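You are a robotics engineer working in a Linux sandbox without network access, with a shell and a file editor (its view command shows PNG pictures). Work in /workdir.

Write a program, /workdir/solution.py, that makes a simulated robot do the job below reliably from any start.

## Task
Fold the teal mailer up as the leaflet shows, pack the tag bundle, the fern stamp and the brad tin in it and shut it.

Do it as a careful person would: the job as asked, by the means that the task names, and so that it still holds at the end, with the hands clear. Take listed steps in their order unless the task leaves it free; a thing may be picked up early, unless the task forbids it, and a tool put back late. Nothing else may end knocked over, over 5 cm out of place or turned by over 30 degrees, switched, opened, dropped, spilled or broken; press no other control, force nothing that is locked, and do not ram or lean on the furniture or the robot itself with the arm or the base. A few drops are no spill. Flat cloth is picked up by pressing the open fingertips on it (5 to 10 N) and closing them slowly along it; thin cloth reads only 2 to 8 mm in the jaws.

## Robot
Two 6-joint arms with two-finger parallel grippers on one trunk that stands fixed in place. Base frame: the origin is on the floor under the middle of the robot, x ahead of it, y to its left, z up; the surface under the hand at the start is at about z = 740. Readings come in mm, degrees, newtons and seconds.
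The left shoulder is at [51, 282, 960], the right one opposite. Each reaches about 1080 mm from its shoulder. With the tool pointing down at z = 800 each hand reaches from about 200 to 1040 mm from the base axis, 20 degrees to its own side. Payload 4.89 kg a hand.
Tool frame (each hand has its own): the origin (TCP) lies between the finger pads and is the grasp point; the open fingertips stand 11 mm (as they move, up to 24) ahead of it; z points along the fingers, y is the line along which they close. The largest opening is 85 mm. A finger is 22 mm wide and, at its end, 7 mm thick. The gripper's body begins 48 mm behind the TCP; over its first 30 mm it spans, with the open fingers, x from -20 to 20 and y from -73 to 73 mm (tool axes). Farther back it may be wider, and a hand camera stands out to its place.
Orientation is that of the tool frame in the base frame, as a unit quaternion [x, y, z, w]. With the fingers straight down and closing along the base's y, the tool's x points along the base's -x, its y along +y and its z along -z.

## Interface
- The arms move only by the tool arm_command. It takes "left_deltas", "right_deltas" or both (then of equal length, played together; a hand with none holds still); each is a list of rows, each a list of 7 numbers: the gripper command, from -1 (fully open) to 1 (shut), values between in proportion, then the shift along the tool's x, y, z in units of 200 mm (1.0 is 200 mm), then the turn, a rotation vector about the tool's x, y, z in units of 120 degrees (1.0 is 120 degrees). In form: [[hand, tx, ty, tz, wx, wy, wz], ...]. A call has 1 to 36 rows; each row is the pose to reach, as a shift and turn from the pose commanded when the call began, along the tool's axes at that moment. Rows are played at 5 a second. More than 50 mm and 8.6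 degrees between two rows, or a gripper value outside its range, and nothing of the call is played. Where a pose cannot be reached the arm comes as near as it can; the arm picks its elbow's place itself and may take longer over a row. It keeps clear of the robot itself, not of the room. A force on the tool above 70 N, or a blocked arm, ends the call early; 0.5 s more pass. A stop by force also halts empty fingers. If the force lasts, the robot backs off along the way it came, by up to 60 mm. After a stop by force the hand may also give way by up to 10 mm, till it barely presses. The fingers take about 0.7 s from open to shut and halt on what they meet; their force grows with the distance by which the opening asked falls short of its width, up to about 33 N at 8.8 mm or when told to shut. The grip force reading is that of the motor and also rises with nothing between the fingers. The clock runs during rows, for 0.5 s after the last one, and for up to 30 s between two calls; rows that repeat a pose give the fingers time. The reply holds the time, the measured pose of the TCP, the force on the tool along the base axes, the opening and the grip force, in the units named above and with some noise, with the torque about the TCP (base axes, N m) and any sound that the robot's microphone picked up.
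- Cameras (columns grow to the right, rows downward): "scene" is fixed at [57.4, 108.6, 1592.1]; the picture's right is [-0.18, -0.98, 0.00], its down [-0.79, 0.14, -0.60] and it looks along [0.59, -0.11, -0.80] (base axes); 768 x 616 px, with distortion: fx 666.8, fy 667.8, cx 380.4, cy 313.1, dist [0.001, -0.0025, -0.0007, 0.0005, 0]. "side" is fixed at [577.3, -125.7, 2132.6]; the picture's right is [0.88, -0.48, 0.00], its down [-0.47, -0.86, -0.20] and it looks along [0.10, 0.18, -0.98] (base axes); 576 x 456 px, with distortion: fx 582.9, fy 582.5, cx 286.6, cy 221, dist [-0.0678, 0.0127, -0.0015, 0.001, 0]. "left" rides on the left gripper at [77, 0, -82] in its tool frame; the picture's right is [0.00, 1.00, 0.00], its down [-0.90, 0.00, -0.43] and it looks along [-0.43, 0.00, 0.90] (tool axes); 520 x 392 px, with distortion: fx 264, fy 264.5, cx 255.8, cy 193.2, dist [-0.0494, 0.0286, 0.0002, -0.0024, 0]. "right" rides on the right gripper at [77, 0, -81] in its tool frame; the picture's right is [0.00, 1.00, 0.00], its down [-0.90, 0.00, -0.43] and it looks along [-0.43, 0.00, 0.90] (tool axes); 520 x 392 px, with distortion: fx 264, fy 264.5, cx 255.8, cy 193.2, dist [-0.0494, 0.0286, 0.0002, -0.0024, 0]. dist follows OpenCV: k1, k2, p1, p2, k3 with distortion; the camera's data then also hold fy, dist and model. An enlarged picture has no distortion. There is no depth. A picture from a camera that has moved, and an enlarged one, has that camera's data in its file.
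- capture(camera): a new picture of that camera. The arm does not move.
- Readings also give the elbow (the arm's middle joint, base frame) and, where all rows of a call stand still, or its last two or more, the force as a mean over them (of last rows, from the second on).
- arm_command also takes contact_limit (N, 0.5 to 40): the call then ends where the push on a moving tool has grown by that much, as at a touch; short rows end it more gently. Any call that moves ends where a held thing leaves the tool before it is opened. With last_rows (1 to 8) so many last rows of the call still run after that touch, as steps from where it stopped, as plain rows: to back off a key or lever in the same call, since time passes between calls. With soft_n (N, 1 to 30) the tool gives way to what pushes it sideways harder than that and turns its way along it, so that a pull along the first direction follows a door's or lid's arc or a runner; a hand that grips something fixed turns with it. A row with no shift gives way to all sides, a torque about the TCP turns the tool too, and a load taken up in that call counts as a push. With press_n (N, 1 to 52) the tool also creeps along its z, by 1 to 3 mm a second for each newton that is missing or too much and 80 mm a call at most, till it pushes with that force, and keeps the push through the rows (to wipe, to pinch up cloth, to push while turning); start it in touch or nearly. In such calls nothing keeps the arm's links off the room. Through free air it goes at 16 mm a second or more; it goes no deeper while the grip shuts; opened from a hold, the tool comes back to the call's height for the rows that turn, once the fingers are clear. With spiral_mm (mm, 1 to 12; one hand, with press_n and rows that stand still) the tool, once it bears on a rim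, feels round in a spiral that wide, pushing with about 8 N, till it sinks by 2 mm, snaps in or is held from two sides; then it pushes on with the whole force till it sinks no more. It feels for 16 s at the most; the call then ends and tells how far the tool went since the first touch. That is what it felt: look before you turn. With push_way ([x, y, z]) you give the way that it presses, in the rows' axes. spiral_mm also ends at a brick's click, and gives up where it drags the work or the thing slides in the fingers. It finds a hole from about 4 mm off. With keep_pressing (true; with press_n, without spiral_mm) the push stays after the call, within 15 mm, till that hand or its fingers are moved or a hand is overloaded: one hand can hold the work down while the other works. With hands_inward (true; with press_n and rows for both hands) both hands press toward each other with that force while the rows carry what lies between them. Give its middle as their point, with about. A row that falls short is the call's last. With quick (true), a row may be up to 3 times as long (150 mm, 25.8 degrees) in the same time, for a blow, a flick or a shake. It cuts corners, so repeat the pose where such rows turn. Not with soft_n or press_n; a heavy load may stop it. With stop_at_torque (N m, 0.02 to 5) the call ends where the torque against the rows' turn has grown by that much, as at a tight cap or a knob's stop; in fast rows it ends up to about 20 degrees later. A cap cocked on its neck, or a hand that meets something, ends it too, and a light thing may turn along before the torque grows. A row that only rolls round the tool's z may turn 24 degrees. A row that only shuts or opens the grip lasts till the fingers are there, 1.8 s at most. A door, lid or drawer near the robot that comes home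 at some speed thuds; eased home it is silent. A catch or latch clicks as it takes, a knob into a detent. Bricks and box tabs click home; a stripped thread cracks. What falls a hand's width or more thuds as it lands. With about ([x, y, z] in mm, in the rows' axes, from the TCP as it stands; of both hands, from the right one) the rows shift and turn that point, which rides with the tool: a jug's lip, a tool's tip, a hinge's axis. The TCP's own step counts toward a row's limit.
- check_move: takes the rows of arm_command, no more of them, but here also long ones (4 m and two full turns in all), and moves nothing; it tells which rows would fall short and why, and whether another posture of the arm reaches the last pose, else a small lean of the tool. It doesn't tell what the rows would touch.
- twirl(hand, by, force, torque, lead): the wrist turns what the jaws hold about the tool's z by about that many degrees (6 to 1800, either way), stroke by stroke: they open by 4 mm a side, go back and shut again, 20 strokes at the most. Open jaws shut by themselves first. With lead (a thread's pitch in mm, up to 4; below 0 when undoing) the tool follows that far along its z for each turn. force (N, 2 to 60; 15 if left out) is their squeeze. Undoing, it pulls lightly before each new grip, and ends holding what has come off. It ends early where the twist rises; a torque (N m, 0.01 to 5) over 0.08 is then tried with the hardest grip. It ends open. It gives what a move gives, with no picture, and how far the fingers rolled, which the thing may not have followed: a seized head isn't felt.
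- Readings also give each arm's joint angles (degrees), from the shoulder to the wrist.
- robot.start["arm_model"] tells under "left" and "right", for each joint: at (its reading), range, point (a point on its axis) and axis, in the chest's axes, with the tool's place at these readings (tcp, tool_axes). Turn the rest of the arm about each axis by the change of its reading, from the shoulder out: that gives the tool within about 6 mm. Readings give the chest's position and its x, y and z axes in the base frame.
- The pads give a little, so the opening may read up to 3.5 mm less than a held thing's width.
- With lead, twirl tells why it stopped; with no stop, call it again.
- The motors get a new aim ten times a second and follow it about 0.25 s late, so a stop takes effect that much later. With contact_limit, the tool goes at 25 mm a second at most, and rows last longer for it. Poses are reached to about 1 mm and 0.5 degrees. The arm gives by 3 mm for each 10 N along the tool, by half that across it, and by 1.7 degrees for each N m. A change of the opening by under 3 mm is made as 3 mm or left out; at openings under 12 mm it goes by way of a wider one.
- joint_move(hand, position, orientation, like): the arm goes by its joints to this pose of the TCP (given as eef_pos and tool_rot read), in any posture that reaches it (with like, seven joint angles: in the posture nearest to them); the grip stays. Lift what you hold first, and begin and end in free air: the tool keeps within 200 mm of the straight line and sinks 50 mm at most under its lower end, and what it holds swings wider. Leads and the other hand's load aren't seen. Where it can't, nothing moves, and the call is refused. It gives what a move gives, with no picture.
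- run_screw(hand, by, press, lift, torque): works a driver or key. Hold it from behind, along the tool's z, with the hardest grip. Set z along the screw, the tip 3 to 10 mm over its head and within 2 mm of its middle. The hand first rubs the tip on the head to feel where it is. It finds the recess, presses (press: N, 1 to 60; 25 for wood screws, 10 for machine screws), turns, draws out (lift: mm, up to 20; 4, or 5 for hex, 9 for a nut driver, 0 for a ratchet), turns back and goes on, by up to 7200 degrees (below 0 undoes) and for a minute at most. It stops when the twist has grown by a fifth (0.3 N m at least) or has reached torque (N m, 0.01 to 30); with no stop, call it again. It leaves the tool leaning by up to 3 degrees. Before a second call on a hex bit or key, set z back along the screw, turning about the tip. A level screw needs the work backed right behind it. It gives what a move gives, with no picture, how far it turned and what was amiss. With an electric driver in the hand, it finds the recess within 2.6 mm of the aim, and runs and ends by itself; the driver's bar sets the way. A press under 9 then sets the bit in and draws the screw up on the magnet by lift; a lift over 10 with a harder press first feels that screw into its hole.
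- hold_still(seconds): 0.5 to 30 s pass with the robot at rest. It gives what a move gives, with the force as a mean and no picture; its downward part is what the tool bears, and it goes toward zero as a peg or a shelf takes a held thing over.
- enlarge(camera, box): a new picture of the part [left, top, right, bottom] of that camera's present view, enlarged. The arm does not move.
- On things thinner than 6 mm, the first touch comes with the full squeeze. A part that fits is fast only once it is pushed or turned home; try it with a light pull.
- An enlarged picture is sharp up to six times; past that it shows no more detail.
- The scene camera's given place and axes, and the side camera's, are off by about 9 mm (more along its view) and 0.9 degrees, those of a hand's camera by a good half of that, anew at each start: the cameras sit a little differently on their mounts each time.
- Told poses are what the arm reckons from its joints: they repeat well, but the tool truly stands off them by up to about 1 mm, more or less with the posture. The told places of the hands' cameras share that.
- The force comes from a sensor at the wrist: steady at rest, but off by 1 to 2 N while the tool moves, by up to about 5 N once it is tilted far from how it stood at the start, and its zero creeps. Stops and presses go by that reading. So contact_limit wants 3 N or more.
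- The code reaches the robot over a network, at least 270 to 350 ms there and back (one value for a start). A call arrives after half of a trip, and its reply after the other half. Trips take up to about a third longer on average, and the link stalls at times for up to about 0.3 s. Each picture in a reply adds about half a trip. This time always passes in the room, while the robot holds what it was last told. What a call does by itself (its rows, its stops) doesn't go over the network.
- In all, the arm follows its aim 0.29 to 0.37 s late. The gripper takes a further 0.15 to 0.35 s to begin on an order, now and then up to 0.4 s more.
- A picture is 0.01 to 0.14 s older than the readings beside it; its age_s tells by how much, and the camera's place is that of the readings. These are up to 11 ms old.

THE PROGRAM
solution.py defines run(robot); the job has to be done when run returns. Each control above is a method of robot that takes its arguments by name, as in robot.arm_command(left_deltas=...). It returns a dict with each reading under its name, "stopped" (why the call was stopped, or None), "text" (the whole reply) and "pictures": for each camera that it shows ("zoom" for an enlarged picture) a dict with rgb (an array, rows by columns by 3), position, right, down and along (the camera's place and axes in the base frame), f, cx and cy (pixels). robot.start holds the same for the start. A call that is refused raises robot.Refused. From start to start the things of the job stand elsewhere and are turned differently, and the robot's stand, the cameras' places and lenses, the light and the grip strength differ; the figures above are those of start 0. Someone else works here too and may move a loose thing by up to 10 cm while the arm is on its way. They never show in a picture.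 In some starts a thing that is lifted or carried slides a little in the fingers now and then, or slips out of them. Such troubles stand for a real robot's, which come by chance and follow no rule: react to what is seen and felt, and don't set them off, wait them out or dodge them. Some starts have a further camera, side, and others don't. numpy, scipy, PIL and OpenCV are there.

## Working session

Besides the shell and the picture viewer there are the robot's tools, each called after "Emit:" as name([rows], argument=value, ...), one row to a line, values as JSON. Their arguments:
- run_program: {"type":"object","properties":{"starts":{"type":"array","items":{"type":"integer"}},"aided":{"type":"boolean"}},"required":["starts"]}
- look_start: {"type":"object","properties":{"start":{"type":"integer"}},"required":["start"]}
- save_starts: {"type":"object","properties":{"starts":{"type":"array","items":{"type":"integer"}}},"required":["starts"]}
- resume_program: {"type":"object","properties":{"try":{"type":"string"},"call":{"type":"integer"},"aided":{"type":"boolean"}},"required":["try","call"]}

Start 0 reads:
time_s: 0.0
left_eef_pos: [557.2, 254.1, 980.8]
left_tool_rot: [0.0, 1.0, 0.0, 0.0]
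left_contact_force: [0.0, 0.0, 0.0]
left_moment: [0.0, 0.0, 0.0]
left_opening: 85.2
left_grasp_force: 0.0
left_joint angles: [3.6, 6.5, 0.0, 107.5, 114.0, 90.0, 3.6]
left_elbow: [107.9, 410.0, 1382.1]
right_eef_pos: [657.9, -166.1, 1009.4]
right_tool_rot: [-0.001, 1.0, -0.001, 0.0]
right_contact_force: [0.0, 0.0, 0.0]
right_moment: [0.0, 0.0, 0.0]
right_opening: 85.2
right_grasp_force: 0.1
right_joint angles: [11.1, 21.8, 0.0, 83.5, 105.3, 90.1, 11.0]
right_elbow: [213.0, -382.9, 1355.0]
chest position: [0.2, -0.2, 960.0]
chest axes: [[1.0, 0.0, 0.0], [0.0, 1.0, 0.0], [0.0, 0.0, 1.0]]
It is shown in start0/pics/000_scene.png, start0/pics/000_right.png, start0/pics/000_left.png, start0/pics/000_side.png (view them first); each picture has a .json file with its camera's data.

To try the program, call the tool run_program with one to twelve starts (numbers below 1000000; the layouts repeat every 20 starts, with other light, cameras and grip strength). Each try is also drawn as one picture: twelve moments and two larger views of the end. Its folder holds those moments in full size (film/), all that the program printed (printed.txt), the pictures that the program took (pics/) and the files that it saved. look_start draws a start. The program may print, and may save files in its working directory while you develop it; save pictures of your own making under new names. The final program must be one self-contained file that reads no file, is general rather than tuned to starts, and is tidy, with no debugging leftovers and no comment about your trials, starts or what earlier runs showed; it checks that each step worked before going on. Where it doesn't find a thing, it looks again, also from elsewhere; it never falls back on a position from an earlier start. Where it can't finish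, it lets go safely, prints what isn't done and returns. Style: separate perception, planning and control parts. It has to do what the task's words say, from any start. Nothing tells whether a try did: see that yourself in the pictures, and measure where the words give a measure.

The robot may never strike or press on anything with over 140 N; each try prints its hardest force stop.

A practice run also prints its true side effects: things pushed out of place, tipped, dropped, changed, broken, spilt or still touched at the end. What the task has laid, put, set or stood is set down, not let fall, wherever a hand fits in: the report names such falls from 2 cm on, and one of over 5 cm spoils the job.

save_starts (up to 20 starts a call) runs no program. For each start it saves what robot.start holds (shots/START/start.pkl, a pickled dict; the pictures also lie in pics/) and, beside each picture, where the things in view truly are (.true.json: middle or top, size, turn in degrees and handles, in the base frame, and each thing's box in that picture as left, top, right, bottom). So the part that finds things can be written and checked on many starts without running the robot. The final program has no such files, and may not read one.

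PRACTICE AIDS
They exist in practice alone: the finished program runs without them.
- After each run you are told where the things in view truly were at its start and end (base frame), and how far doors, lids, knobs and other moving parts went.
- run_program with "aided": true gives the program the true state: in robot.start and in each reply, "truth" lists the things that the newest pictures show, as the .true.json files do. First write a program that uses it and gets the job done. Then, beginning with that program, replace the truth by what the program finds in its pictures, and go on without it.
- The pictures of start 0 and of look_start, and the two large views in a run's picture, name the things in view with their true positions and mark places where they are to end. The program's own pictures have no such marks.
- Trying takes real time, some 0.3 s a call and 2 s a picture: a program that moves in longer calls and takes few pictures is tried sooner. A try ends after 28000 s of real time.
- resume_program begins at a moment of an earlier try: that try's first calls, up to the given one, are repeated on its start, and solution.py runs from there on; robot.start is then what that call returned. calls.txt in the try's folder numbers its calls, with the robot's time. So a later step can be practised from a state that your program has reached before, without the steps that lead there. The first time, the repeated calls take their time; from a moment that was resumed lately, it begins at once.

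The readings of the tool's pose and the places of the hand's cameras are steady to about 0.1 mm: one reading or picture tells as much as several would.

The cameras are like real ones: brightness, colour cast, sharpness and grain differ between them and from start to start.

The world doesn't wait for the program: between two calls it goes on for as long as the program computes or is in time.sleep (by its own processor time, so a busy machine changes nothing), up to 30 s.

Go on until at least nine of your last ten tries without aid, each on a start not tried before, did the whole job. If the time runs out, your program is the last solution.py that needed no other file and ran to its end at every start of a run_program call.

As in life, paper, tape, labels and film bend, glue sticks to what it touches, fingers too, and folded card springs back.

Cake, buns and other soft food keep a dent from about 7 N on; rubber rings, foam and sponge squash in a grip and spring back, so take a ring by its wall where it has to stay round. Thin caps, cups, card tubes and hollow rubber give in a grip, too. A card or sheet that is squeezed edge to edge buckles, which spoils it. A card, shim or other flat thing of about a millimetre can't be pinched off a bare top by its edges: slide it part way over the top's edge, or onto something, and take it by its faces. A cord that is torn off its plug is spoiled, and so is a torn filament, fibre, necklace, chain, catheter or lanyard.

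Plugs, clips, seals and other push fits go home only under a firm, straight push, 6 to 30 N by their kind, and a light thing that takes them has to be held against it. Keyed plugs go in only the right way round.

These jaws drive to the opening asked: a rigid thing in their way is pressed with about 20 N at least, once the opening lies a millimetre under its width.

```bash
cd /workdir; ls -laR . | head -50; cat start0/pics/*.json | head -150
```

```text
.:
total 16
drwxr-xr-x  4 agent agent 4096 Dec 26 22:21 .
drwxr-xr-x 22 root  root  4096 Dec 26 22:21 ..
drwxr-xr-x  2 agent agent 4096 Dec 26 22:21 pics
drwxr-xr-x  3 agent agent 4096 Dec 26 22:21 start0

./pics:
total 8
drwxr-xr-x 2 agent agent 4096 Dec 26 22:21 .
drwxr-xr-x 4 agent agent 4096 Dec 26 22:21 ..

./start0:
total 12
drwxr-xr-x 3 agent agent 4096 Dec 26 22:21 .
drwxr-xr-x 4 agent agent 4096 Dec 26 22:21 ..
drwxr-xr-x 2 agent agent 4096 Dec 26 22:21 pics

./start0/pics:
total 1688
drwxr-xr-x 2 agent agent   4096 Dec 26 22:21 .
drwxr-xr-x 3 agent agent   4096 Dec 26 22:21 ..
-rw-r--r-- 1 agent agent    270 Jan  1  1970 000_left.json
-rw-r--r-- 1 agent agent 327825 Jan  1  1970 000_left.png
-rw-r--r-- 1 agent agent    269 Jan  1  1970 000_right.json
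-rw-r--r-- 1 agent agent 313445 Jan  1  1970 000_right.png
-rw-r--r-- 1 agent agent    274 Jan  1  1970 000_scene.json
-rw-r--r-- 1 agent agent 661943 Jan  1  1970 000_scene.png
-rw-r--r-- 1 agent agent    274 Jan  1  1970 000_side.json
-rw-r--r-- 1 agent agent 389786 Jan  1  1970 000_side.png
{"position": [480.7, 254.2, 1063.6], "right": [0.0007, 1.0, 0.0006], "down": [0.903, -0.0009, 0.4298], "along": [0.4298, 0.0002, -0.903], "f": 264.0, "cx": 255.8, "cy": 193.2, "fy": 264.5, "dist": [-0.0494, 0.0286, 0.0002, -0.0024, 0], "model": "radial", "age_s": 0.132}{"position": [580.6, -166.1, 1091.3], "right": [-0.0008, 1.0, -0.0003], "down": [0.903, 0.0008, 0.4298], "along": [0.4298, 0.0, -0.903], "f": 264.0, "cx": 255.8, "cy": 193.2, "fy": 264.5, "dist": [-0.0494, 0.0286, 0.0002, -0.0024, 0], "model": "radial", "age_s": 0.133}{"position": [57.4, 108.6, 1592.1], "right": [-0.1751, -0.9846, 0.0], "down": [-0.7851, 0.1396, -0.6034], "along": [0.5941, -0.1056, -0.7974], "f": 666.8, "cx": 380.4, "cy": 313.1, "fy": 667.8, "dist": [0.001, -0.0025, -0.0007, 0.0005, 0], "model": "radial", "age_s": 0.137}{"position": [577.3, -125.7, 2132.6], "right": [0.8799, -0.4751, 0.0], "down": [-0.4651, -0.8614, -0.2039], "along": [0.0969, 0.1795, -0.979], "f": 582.9, "cx": 286.6, "cy": 221.0, "fy": 582.5, "dist": [-0.0678, 0.0127, -0.0015, 0.001, 0], "model": "radial", "age_s": 0.141}
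```

View /workdir/start0/pics/000_scene.png

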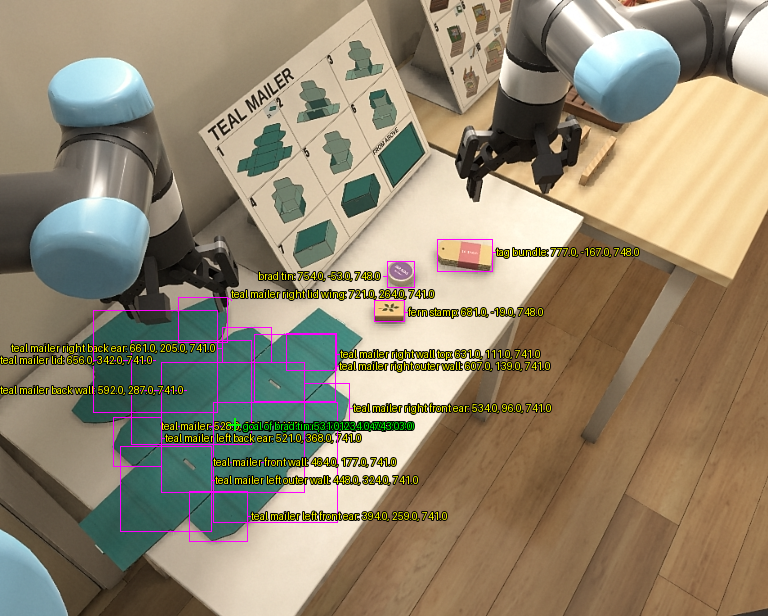

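View /workdir/start0/pics/000_right.png

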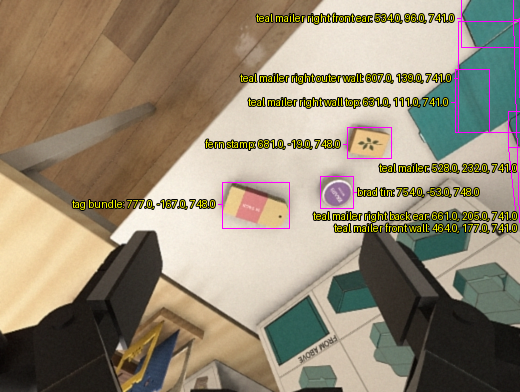

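View /workdir/start0/pics/000_left.png

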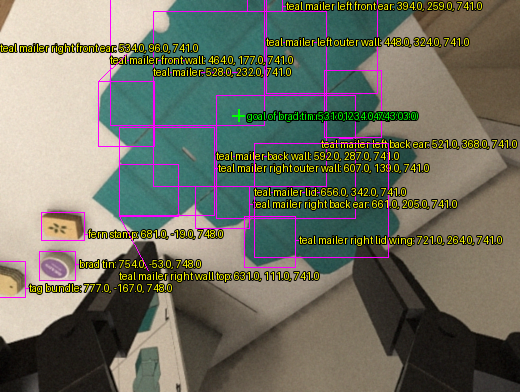

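View /workdir/start0/pics/000_side.png

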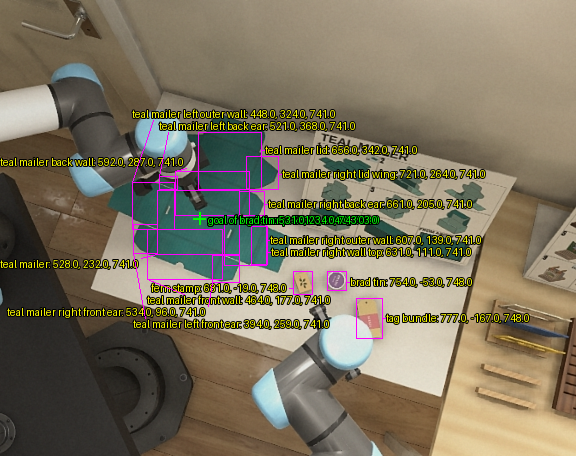

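Emit:
save_starts(starts=[0,1,2,3,4,5,6,7,8,9,10,11,12,13,14,15,16,17,18,19])

```text
shots/0: start.pkl, pics/000_scene.true.json, pics/000_right.true.json, pics/000_left.true.json, pics/000_side.true.json
shots/1: start.pkl, pics/000_scene.true.json, pics/000_right.true.json, pics/000_left.true.json, pics/000_side.true.json
shots/2: start.pkl, pics/000_scene.true.json, pics/000_right.true.json, pics/000_left.true.json, pics/000_side.true.json
shots/3: start.pkl, pics/000_scene.true.json, pics/000_right.true.json, pics/000_left.true.json, pics/000_side.true.json
shots/4: start.pkl, pics/000_scene.true.json, pics/000_right.true.json, pics/000_left.true.json, pics/000_side.true.json
shots/5: start.pkl, pics/000_scene.true.json, pics/000_right.true.json, pics/000_left.true.json, pics/000_side.true.json
shots/6: start.pkl, pics/000_scene.true.json, pics/000_right.true.json, pics/000_left.true.json, pics/000_side.true.json
shots/7: start.pkl, pics/000_scene.true.json, pics/000_right.true.json, pics/000_left.true.json, pics/000_side.true.json
shots/8: start.pkl, pics/000_scene.true.json, pics/000_right.true.json, pics/000_left.true.json, pics/000_side.true.json
shots/9: start.pkl, pics/000_scene.true.json, pics/000_right.true.json, pics/000_left.true.json, pics/000_side.true.json
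shots/10: start.pkl, pics/000_scene.true.json, pics/000_right.true.json, pics/000_left.true.json, pics/000_side.true.json
shots/11: start.pkl, pics/000_scene.true.json, pics/000_right.true.json, pics/000_left.true.json, pics/000_side.true.json
shots/12: start.pkl, pics/000_scene.true.json, pics/000_right.true.json, pics/000_left.true.json, pics/000_side.true.json
shots/13: start.pkl, pics/000_scene.true.json, pics/000_right.true.json, pics/000_left.true.json, pics/000_side.true.json
shots/14: start.pkl, pics/000_scene.true.json, pics/000_right.true.json, pics/000_left.true.json, pics/000_side.true.json
shots/15: start.pkl, pics/000_scene.true.json, pics/000_right.true.json, pics/000_left.true.json, pics/000_side.true.json
shots/16: start.pkl, pics/000_scene.true.json, pics/000_right.true.json, pics/000_left.true.json, pics/000_side.true.json
shots/17: start.pkl, pics/000_scene.true.json, pics/000_right.true.json, pics/000_left.true.json, pics/000_side.true.json
shots/18: start.pkl, pics/000_scene.true.json, pics/000_right.true.json, pics/000_left.true.json, pics/000_side.true.json
shots/19: start.pkl, pics/000_scene.true.json, pics/000_right.true.json, pics/000_left.true.json, pics/000_side.true.json
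```

```bash
cd /workdir; ls -R shots | head -40; nproc; free -g; python3 -c "import cv2, scipy, numpy; print(cv2.__version__, scipy.__version__, numpy.__version__)"; pip list 2>/dev/null
```

```text
shots:
0
1
10
11
12
13
14
15
16
17
18
19
2
3
4
5
6
7
8
9

shots/0:
pics
start.pkl

shots/0/pics:
000_left.json
000_left.png
000_left.true.json
000_right.json
000_right.png
000_right.true.json
000_scene.json
000_scene.png
000_scene.true.json
000_side.json
000_side.png
000_side.true.json

2
               total        used        free      shared  buff/cache   available
Mem:               3           0           3           0           0           3
Swap:              0           0           0
4.12.0 1.16.1 2.3.5
```

```bash
cd /workdir; python3 -c "
import json,pickle
d=json.load(open('shots/0/pics/000_scene.true.json'))
for x in (d if isinstance(d,list) else d.items()): print(x)
s=pickle.load(open('shots/0/start.pkl','rb'))
for k,v in s.items():
    if k!='pictures': print(k,v)
for k,v in s['pictures'].items(): print(k,{a:(b if a!='rgb' else b.shape) for a,b in v.items()})
"; python3 -c "
import importlib
for m in ['mujoco','matplotlib','skimage','torch','numba','shapely','trimesh']:
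    try: importlib.import_module(m); print(m,'ok')
    except Exception as e: print(m,'no')
"; which gcc g++ cc
```

```text
('time_s', 0.0)
('things', [{'name': 'teal mailer', 'centre': [528.0, 232.0, 741.0], 'size': [176.0, 103.0, 3.0], 'yaw': -49.0, 'tilt': 0, 'foot_top_z': [740.0, 743.0], 'box': [161, 362, 304, 492]}, {'name': 'tag bundle', 'centre': [777.0, -167.0, 748.0], 'size': [90.0, 44.0, 16.0], 'yaw': -110.0, 'tilt': 0, 'foot_top_z': [740.0, 756.0], 'box': [437, 239, 492, 271]}, {'name': 'teal mailer inside', 'top': [531.0, 234.0, 743.0], 'size': [132.0, 76.0], 'yaw': -49.0}, {'name': 'fern stamp', 'centre': [681.0, -19.0, 748.0], 'size': [46.0, 32.0, 17.0], 'yaw': -99.0, 'tilt': 0, 'foot_top_z': [740.0, 757.0], 'box': [374, 300, 404, 321]}, {'name': 'brad tin', 'centre': [754.0, -53.0, 748.0], 'size': [44.0, 44.0, 16.0], 'yaw': -142.0, 'tilt': 0, 'foot_top_z': [740.0, 756.0], 'box': [387, 261, 414, 287]}, {'name': 'teal mailer back wall', 'centre': [592.0, 287.0, 741.0], 'moves': 'turns', 'axis': [0.65, -0.76, 0.0], 'pivot': [567.0, 265.0, 741.0], 'now': -0.0, 'shut_open': [90.0, 0.0], 'box': [131, 340, 251, 444]}, {'name': 'teal mailer right back ear', 'centre': [661.0, 205.0, 741.0], 'handles': [[669.0, 189.0, 741.0]], 'moves': 'turns', 'axis': [-0.76, -0.65, 0.0], 'pivot': [648.0, 223.0, 741.0], 'now': 0.0, 'shut_open': [90.0, 0.0], 'box': [222, 327, 271, 362]}, {'name': 'teal mailer left back ear', 'centre': [521.0, 368.0, 741.0], 'handles': [[507.0, 378.0, 741.0]], 'moves': 'turns', 'axis': [0.76, 0.65, 0.0], 'pivot': [538.0, 352.0, 741.0], 'now': 0.0, 'shut_open': [90.0, 0.0], 'box': [113, 417, 161, 466]}, {'name': 'teal mailer front wall', 'centre': [464.0, 177.0, 741.0], 'moves': 'turns', 'axis': [-0.65, 0.76, 0.0], 'pivot': [489.0, 198.0, 741.0], 'now':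 0.0, 'shut_open': [90.0, 0.0], 'box': [213, 402, 337, 522]}, {'name': 'teal mailer right outer wall', 'centre': [607.0, 139.0, 741.0], 'moves': 'turns', 'axis': [-0.76, -0.65, 0.0], 'pivot': [585.0, 165.0, 741.0], 'now': -0.0, 'shut_open': [90.0, 0.0], 'box': [254, 334, 335, 401]}, {'name': 'teal mailer left outer wall', 'centre': [448.0, 324.0, 741.0], 'moves': 'turns', 'axis': [0.76, 0.65, 0.0], 'pivot': [470.0, 299.0, 741.0], 'now': -0.0, 'shut_open': [90.0, 0.0], 'box': [120, 446, 211, 531]}, {'name': 'teal mailer lid', 'centre': [656.0, 342.0, 741.0], 'moves': 'turns', 'axis': [0.65, -0.76, 0.0], 'pivot': [618.0, 309.0, 741.0], 'now': -0.0, 'shut_open': [90.0, 0.0], 'box': [93, 310, 217, 412]}, {'name': 'teal mailer right front ear', 'centre': [534.0, 96.0, 741.0], 'handles': [[548.0, 86.0, 741.0]], 'moves': 'turns', 'axis': [-0.76, -0.65, 0.0], 'pivot': [518.0, 112.0, 741.0], 'now': -0.0, 'shut_open': [90.0, 0.0], 'box': [304, 383, 349, 428]}, {'name': 'teal mailer right wall top', 'centre': [631.0, 111.0, 741.0], 'moves': 'turns', 'axis': [-0.76, -0.65, 0.0], 'pivot': [629.0, 114.0, 741.0], 'now': -0.0, 'shut_open': [90.0, 0.0], 'box': [286, 333, 336, 370]}, {'name': 'teal mailer left front ear', 'centre': [394.0, 259.0, 741.0], 'handles': [[386.0, 274.0, 741.0]], 'moves': 'turns', 'axis': [0.76, 0.65, 0.0], 'pivot': [407.0, 240.0, 741.0], 'now': -0.0, 'shut_open': [90.0, 0.0], 'box': [189, 491, 247, 541]}, {'name': 'teal mailer right lid wing', 'centre': [721.0, 264.0, 741.0], 'handles': [[745.0, 251.0, 741.0]], 'moves': 'turns', 'axis': [-0.76, -0.65, 0.0], 'pivot': [705.0, 282.0, 741.0], 'now': 0.0, 'shut_open': [90.0, 0.0], 'box': [178, 297, 227, 342]}])
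stopped None
text time_s: 0.0
left_eef_pos: [557.2, 254.1, 980.8]
left_tool_rot: [0.0, 1.0, 0.0, 0.0]
left_contact_force: [0.0, 0.0, 0.0]
left_moment: [0.0, 0.0, 0.0]
left_opening: 85.2
left_grasp_force: 0.0
left_joint angles: [3.6, 6.5, 0.0, 107.5, 114.0, 90.0, 3.6]
left_elbow: [107.9, 410.0, 1382.1]
right_eef_pos: [657.9, -166.1, 1009.4]
right_tool_rot: [-0.001, 1.0, -0.001, 0.0]
right_contact_force: [0.0, 0.0, 0.0]
right_moment: [0.0, 0.0, 0.0]
right_opening: 85.2
right_grasp_force: 0.1
right_joint angles: [11.1, 21.8, 0.0, 83.5, 105.3, 90.1, 11.0]
right_elbow: [213.0, -382.9, 1355.0]
chest position: [0.2, -0.2, 960.0]
chest axes: [[1.0, 0.0, 0.0], [0.0, 1.0, 0.0], [0.0, 0.0, 1.0]]
time_s 0.0
left_eef_pos [557.2, 254.1, 980.8]
left_tool_rot [0.0, 1.0, 0.0, 0.0]
left_contact_force [0.0, 0.0, 0.0]
left_moment [0.0, 0.0, 0.0]
left_opening 85.2
left_grasp_force 0.0
left_joint angles [3.6, 6.5, 0.0, 107.5, 114.0, 90.0, 3.6]
left_elbow [107.9, 410.0, 1382.1]
right_eef_pos [657.9, -166.1, 1009.4]
right_tool_rot [-0.001, 1.0, -0.001, 0.0]
right_contact_force [0.0, 0.0, 0.0]
right_moment [0.0, 0.0, 0.0]
right_opening 85.2
right_grasp_force 0.1
right_joint angles [11.1, 21.8, 0.0, 83.5, 105.3, 90.1, 11.0]
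right_elbow [213.0, -382.9, 1355.0]
chest position [0.2, -0.2, 960.0]
chest axes [[1.0, 0.0, 0.0], [0.0, 1.0, 0.0], [0.0, 0.0, 1.0]]
arm_model {'left': {'at': [3.64, 6.54, 0.0, 107.45, 114.01, 89.98, 3.64], 'range': [[-170.0, 170.0], [-95.0, 112.0], [0.0, 0.0], [2.0, 164.0], [-66.0, 273.0], [-170.0, 170.0], [-175.0, 175.0]], 'point': [[60.0, 420.0, 0.0], [51.2, 282.3, 0.0], [51.2, 282.3, 0.0], [107.9, 409.9, 422.2], [465.3, 387.2, 262.8], [457.2, 260.5, 262.8], [557.0, 254.1, 162.8]], 'axis': [[0.0, 0.0, -1.0], [0.0635, 0.998, 0.0], [0.0, 0.0, 0.0], [0.0635, 0.998, 0.0], [-0.0635, -0.998, 0.0], [0.998, -0.0635, 0.0002], [-0.0002, 0.0004, 1.0]], 'slides': [False, False, False, False, False, False, False], 'tcp': [557.1, 254.0, 20.8], 'tool_axes': [[-1.0, 0.0, -0.0002], [0.0, 1.0, -0.0004], [0.0002, -0.0004, -1.0]]}, 'right': {'at': [11.12, 21.76, 0.0, 83.52, 105.29, 90.06, 11.03], 'range': [[-170.0, 170.0], [-95.0, 112.0], [0.0, 0.0], [2.0, 164.0], [-66.0, 273.0], [-170.0, 170.0], [-175.0, 175.0]], 'point': [[60.0, -420.0, 0.0], [33.4, -284.6, 0.0], [33.4, -284.6, 0.0], [213.2, -382.7, 394.7], [584.3, -309.8, 291.4], [559.8, -185.2, 291.4], [657.9, -166.0, 191.4]], 'axis': [[0.0, 0.0, 1.0], [-0.1929, 0.9812, 0.0], [0.0, 0.0, 0.0], [-0.1929, 0.9812, 0.0], [0.1929, -0.9812, 0.0], [-0.9812, -0.1929, 0.0], [0.0002, -0.001, -1.0]], 'slides': [False, False, False, False, False, False, False], 'tcp': [658.0, -166.2, 49.4], 'tool_axes': [[-1.0, -0.0016, -0.0002], [-0.0016, 1.0, -0.001], [0.0002, -0.001, -1.0]]}}
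scene {'position': array([  57.4,  108.6, 1592.1]), 'right': array([-0.1751, -0.9846,  0.    ]), 'down': array([-0.7851,  0.1396, -0.6034]), 'along': array([ 0.5941, -0.1056, -0.7974]), 'f': 666.8, 'cx': 380.4, 'cy': 313.1, 'fy': 667.8, 'dist': array([ 0.001 , -0.0025, -0.0007,  0.0005,  0.    ]), 'model': 'radial', 'age_s': 0.137, 'rgb': (616, 768, 3)}
right {'position': array([ 580.6, -166.1, 1091.3]), 'right': array([-8.e-04,  1.e+00, -3.e-04]), 'down': array([9.030e-01, 8.000e-04, 4.298e-01]), 'along': array([ 0.4298,  0.    , -0.903 ]), 'f': 264.0, 'cx': 255.8, 'cy': 193.2, 'fy': 264.5, 'dist': array([-0.0494,  0.0286,  0.0002, -0.0024,  0.    ]), 'model': 'radial', 'age_s': 0.133, 'rgb': (392, 520, 3)}
left {'position': array([ 480.7,  254.2, 1063.6]), 'right': array([7.e-04, 1.e+00, 6.e-04]), 'down': array([ 9.030e-01, -9.000e-04,  4.298e-01]), 'along': array([ 4.298e-01,  2.000e-04, -9.030e-01]), 'f': 264.0, 'cx': 255.8, 'cy': 193.2, 'fy': 264.5, 'dist': array([-0.0494,  0.0286,  0.0002, -0.0024,  0.    ]), 'model': 'radial', 'age_s': 0.132, 'rgb': (392, 520, 3)}
side {'position': array([ 577.3, -125.7, 2132.6]), 'right': array([ 0.8799, -0.4751,  0.    ]), 'down': array([-0.4651, -0.8614, -0.2039]), 'along': array([ 0.0969,  0.1795, -0.979 ]), 'f': 582.9, 'cx': 286.6, 'cy': 221.0, 'fy': 582.5, 'dist': array([-0.0678,  0.0127, -0.0015,  0.001 ,  0.    ]), 'model': 'radial', 'age_s': 0.141, 'rgb': (456, 576, 3)}
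mujoco ok
matplotlib no
skimage no
torch no
numba no
shapely no
trimesh nowhich: no gcc in (/usr/local/sbin:/usr/local/bin:/usr/sbin:/usr/bin:/sbin:/bin)
which: no g++ in (/usr/local/sbin:/usr/local/bin:/usr/sbin:/usr/bin:/sbin:/bin)
which: no cc in (/usr/local/sbin:/usr/local/bin:/usr/sbin:/usr/bin:/sbin:/bin)
```

```bash
cd /workdir; mkdir -p tmp; python3 -c "
from PIL import Image
for k in range(0,20,6):
    ims=[Image.open(f'shots/{i}/pics/000_scene.png') for i in range(k,min(k+6,20))]
    W=Image.new('RGB',(768*3,616*2))
    for j,im in enumerate(ims): W.paste(im,((j%3)*768,(j//3)*616))
    W.save(f'tmp/sheet{k}.png')
"
```

```text
(no output)
```

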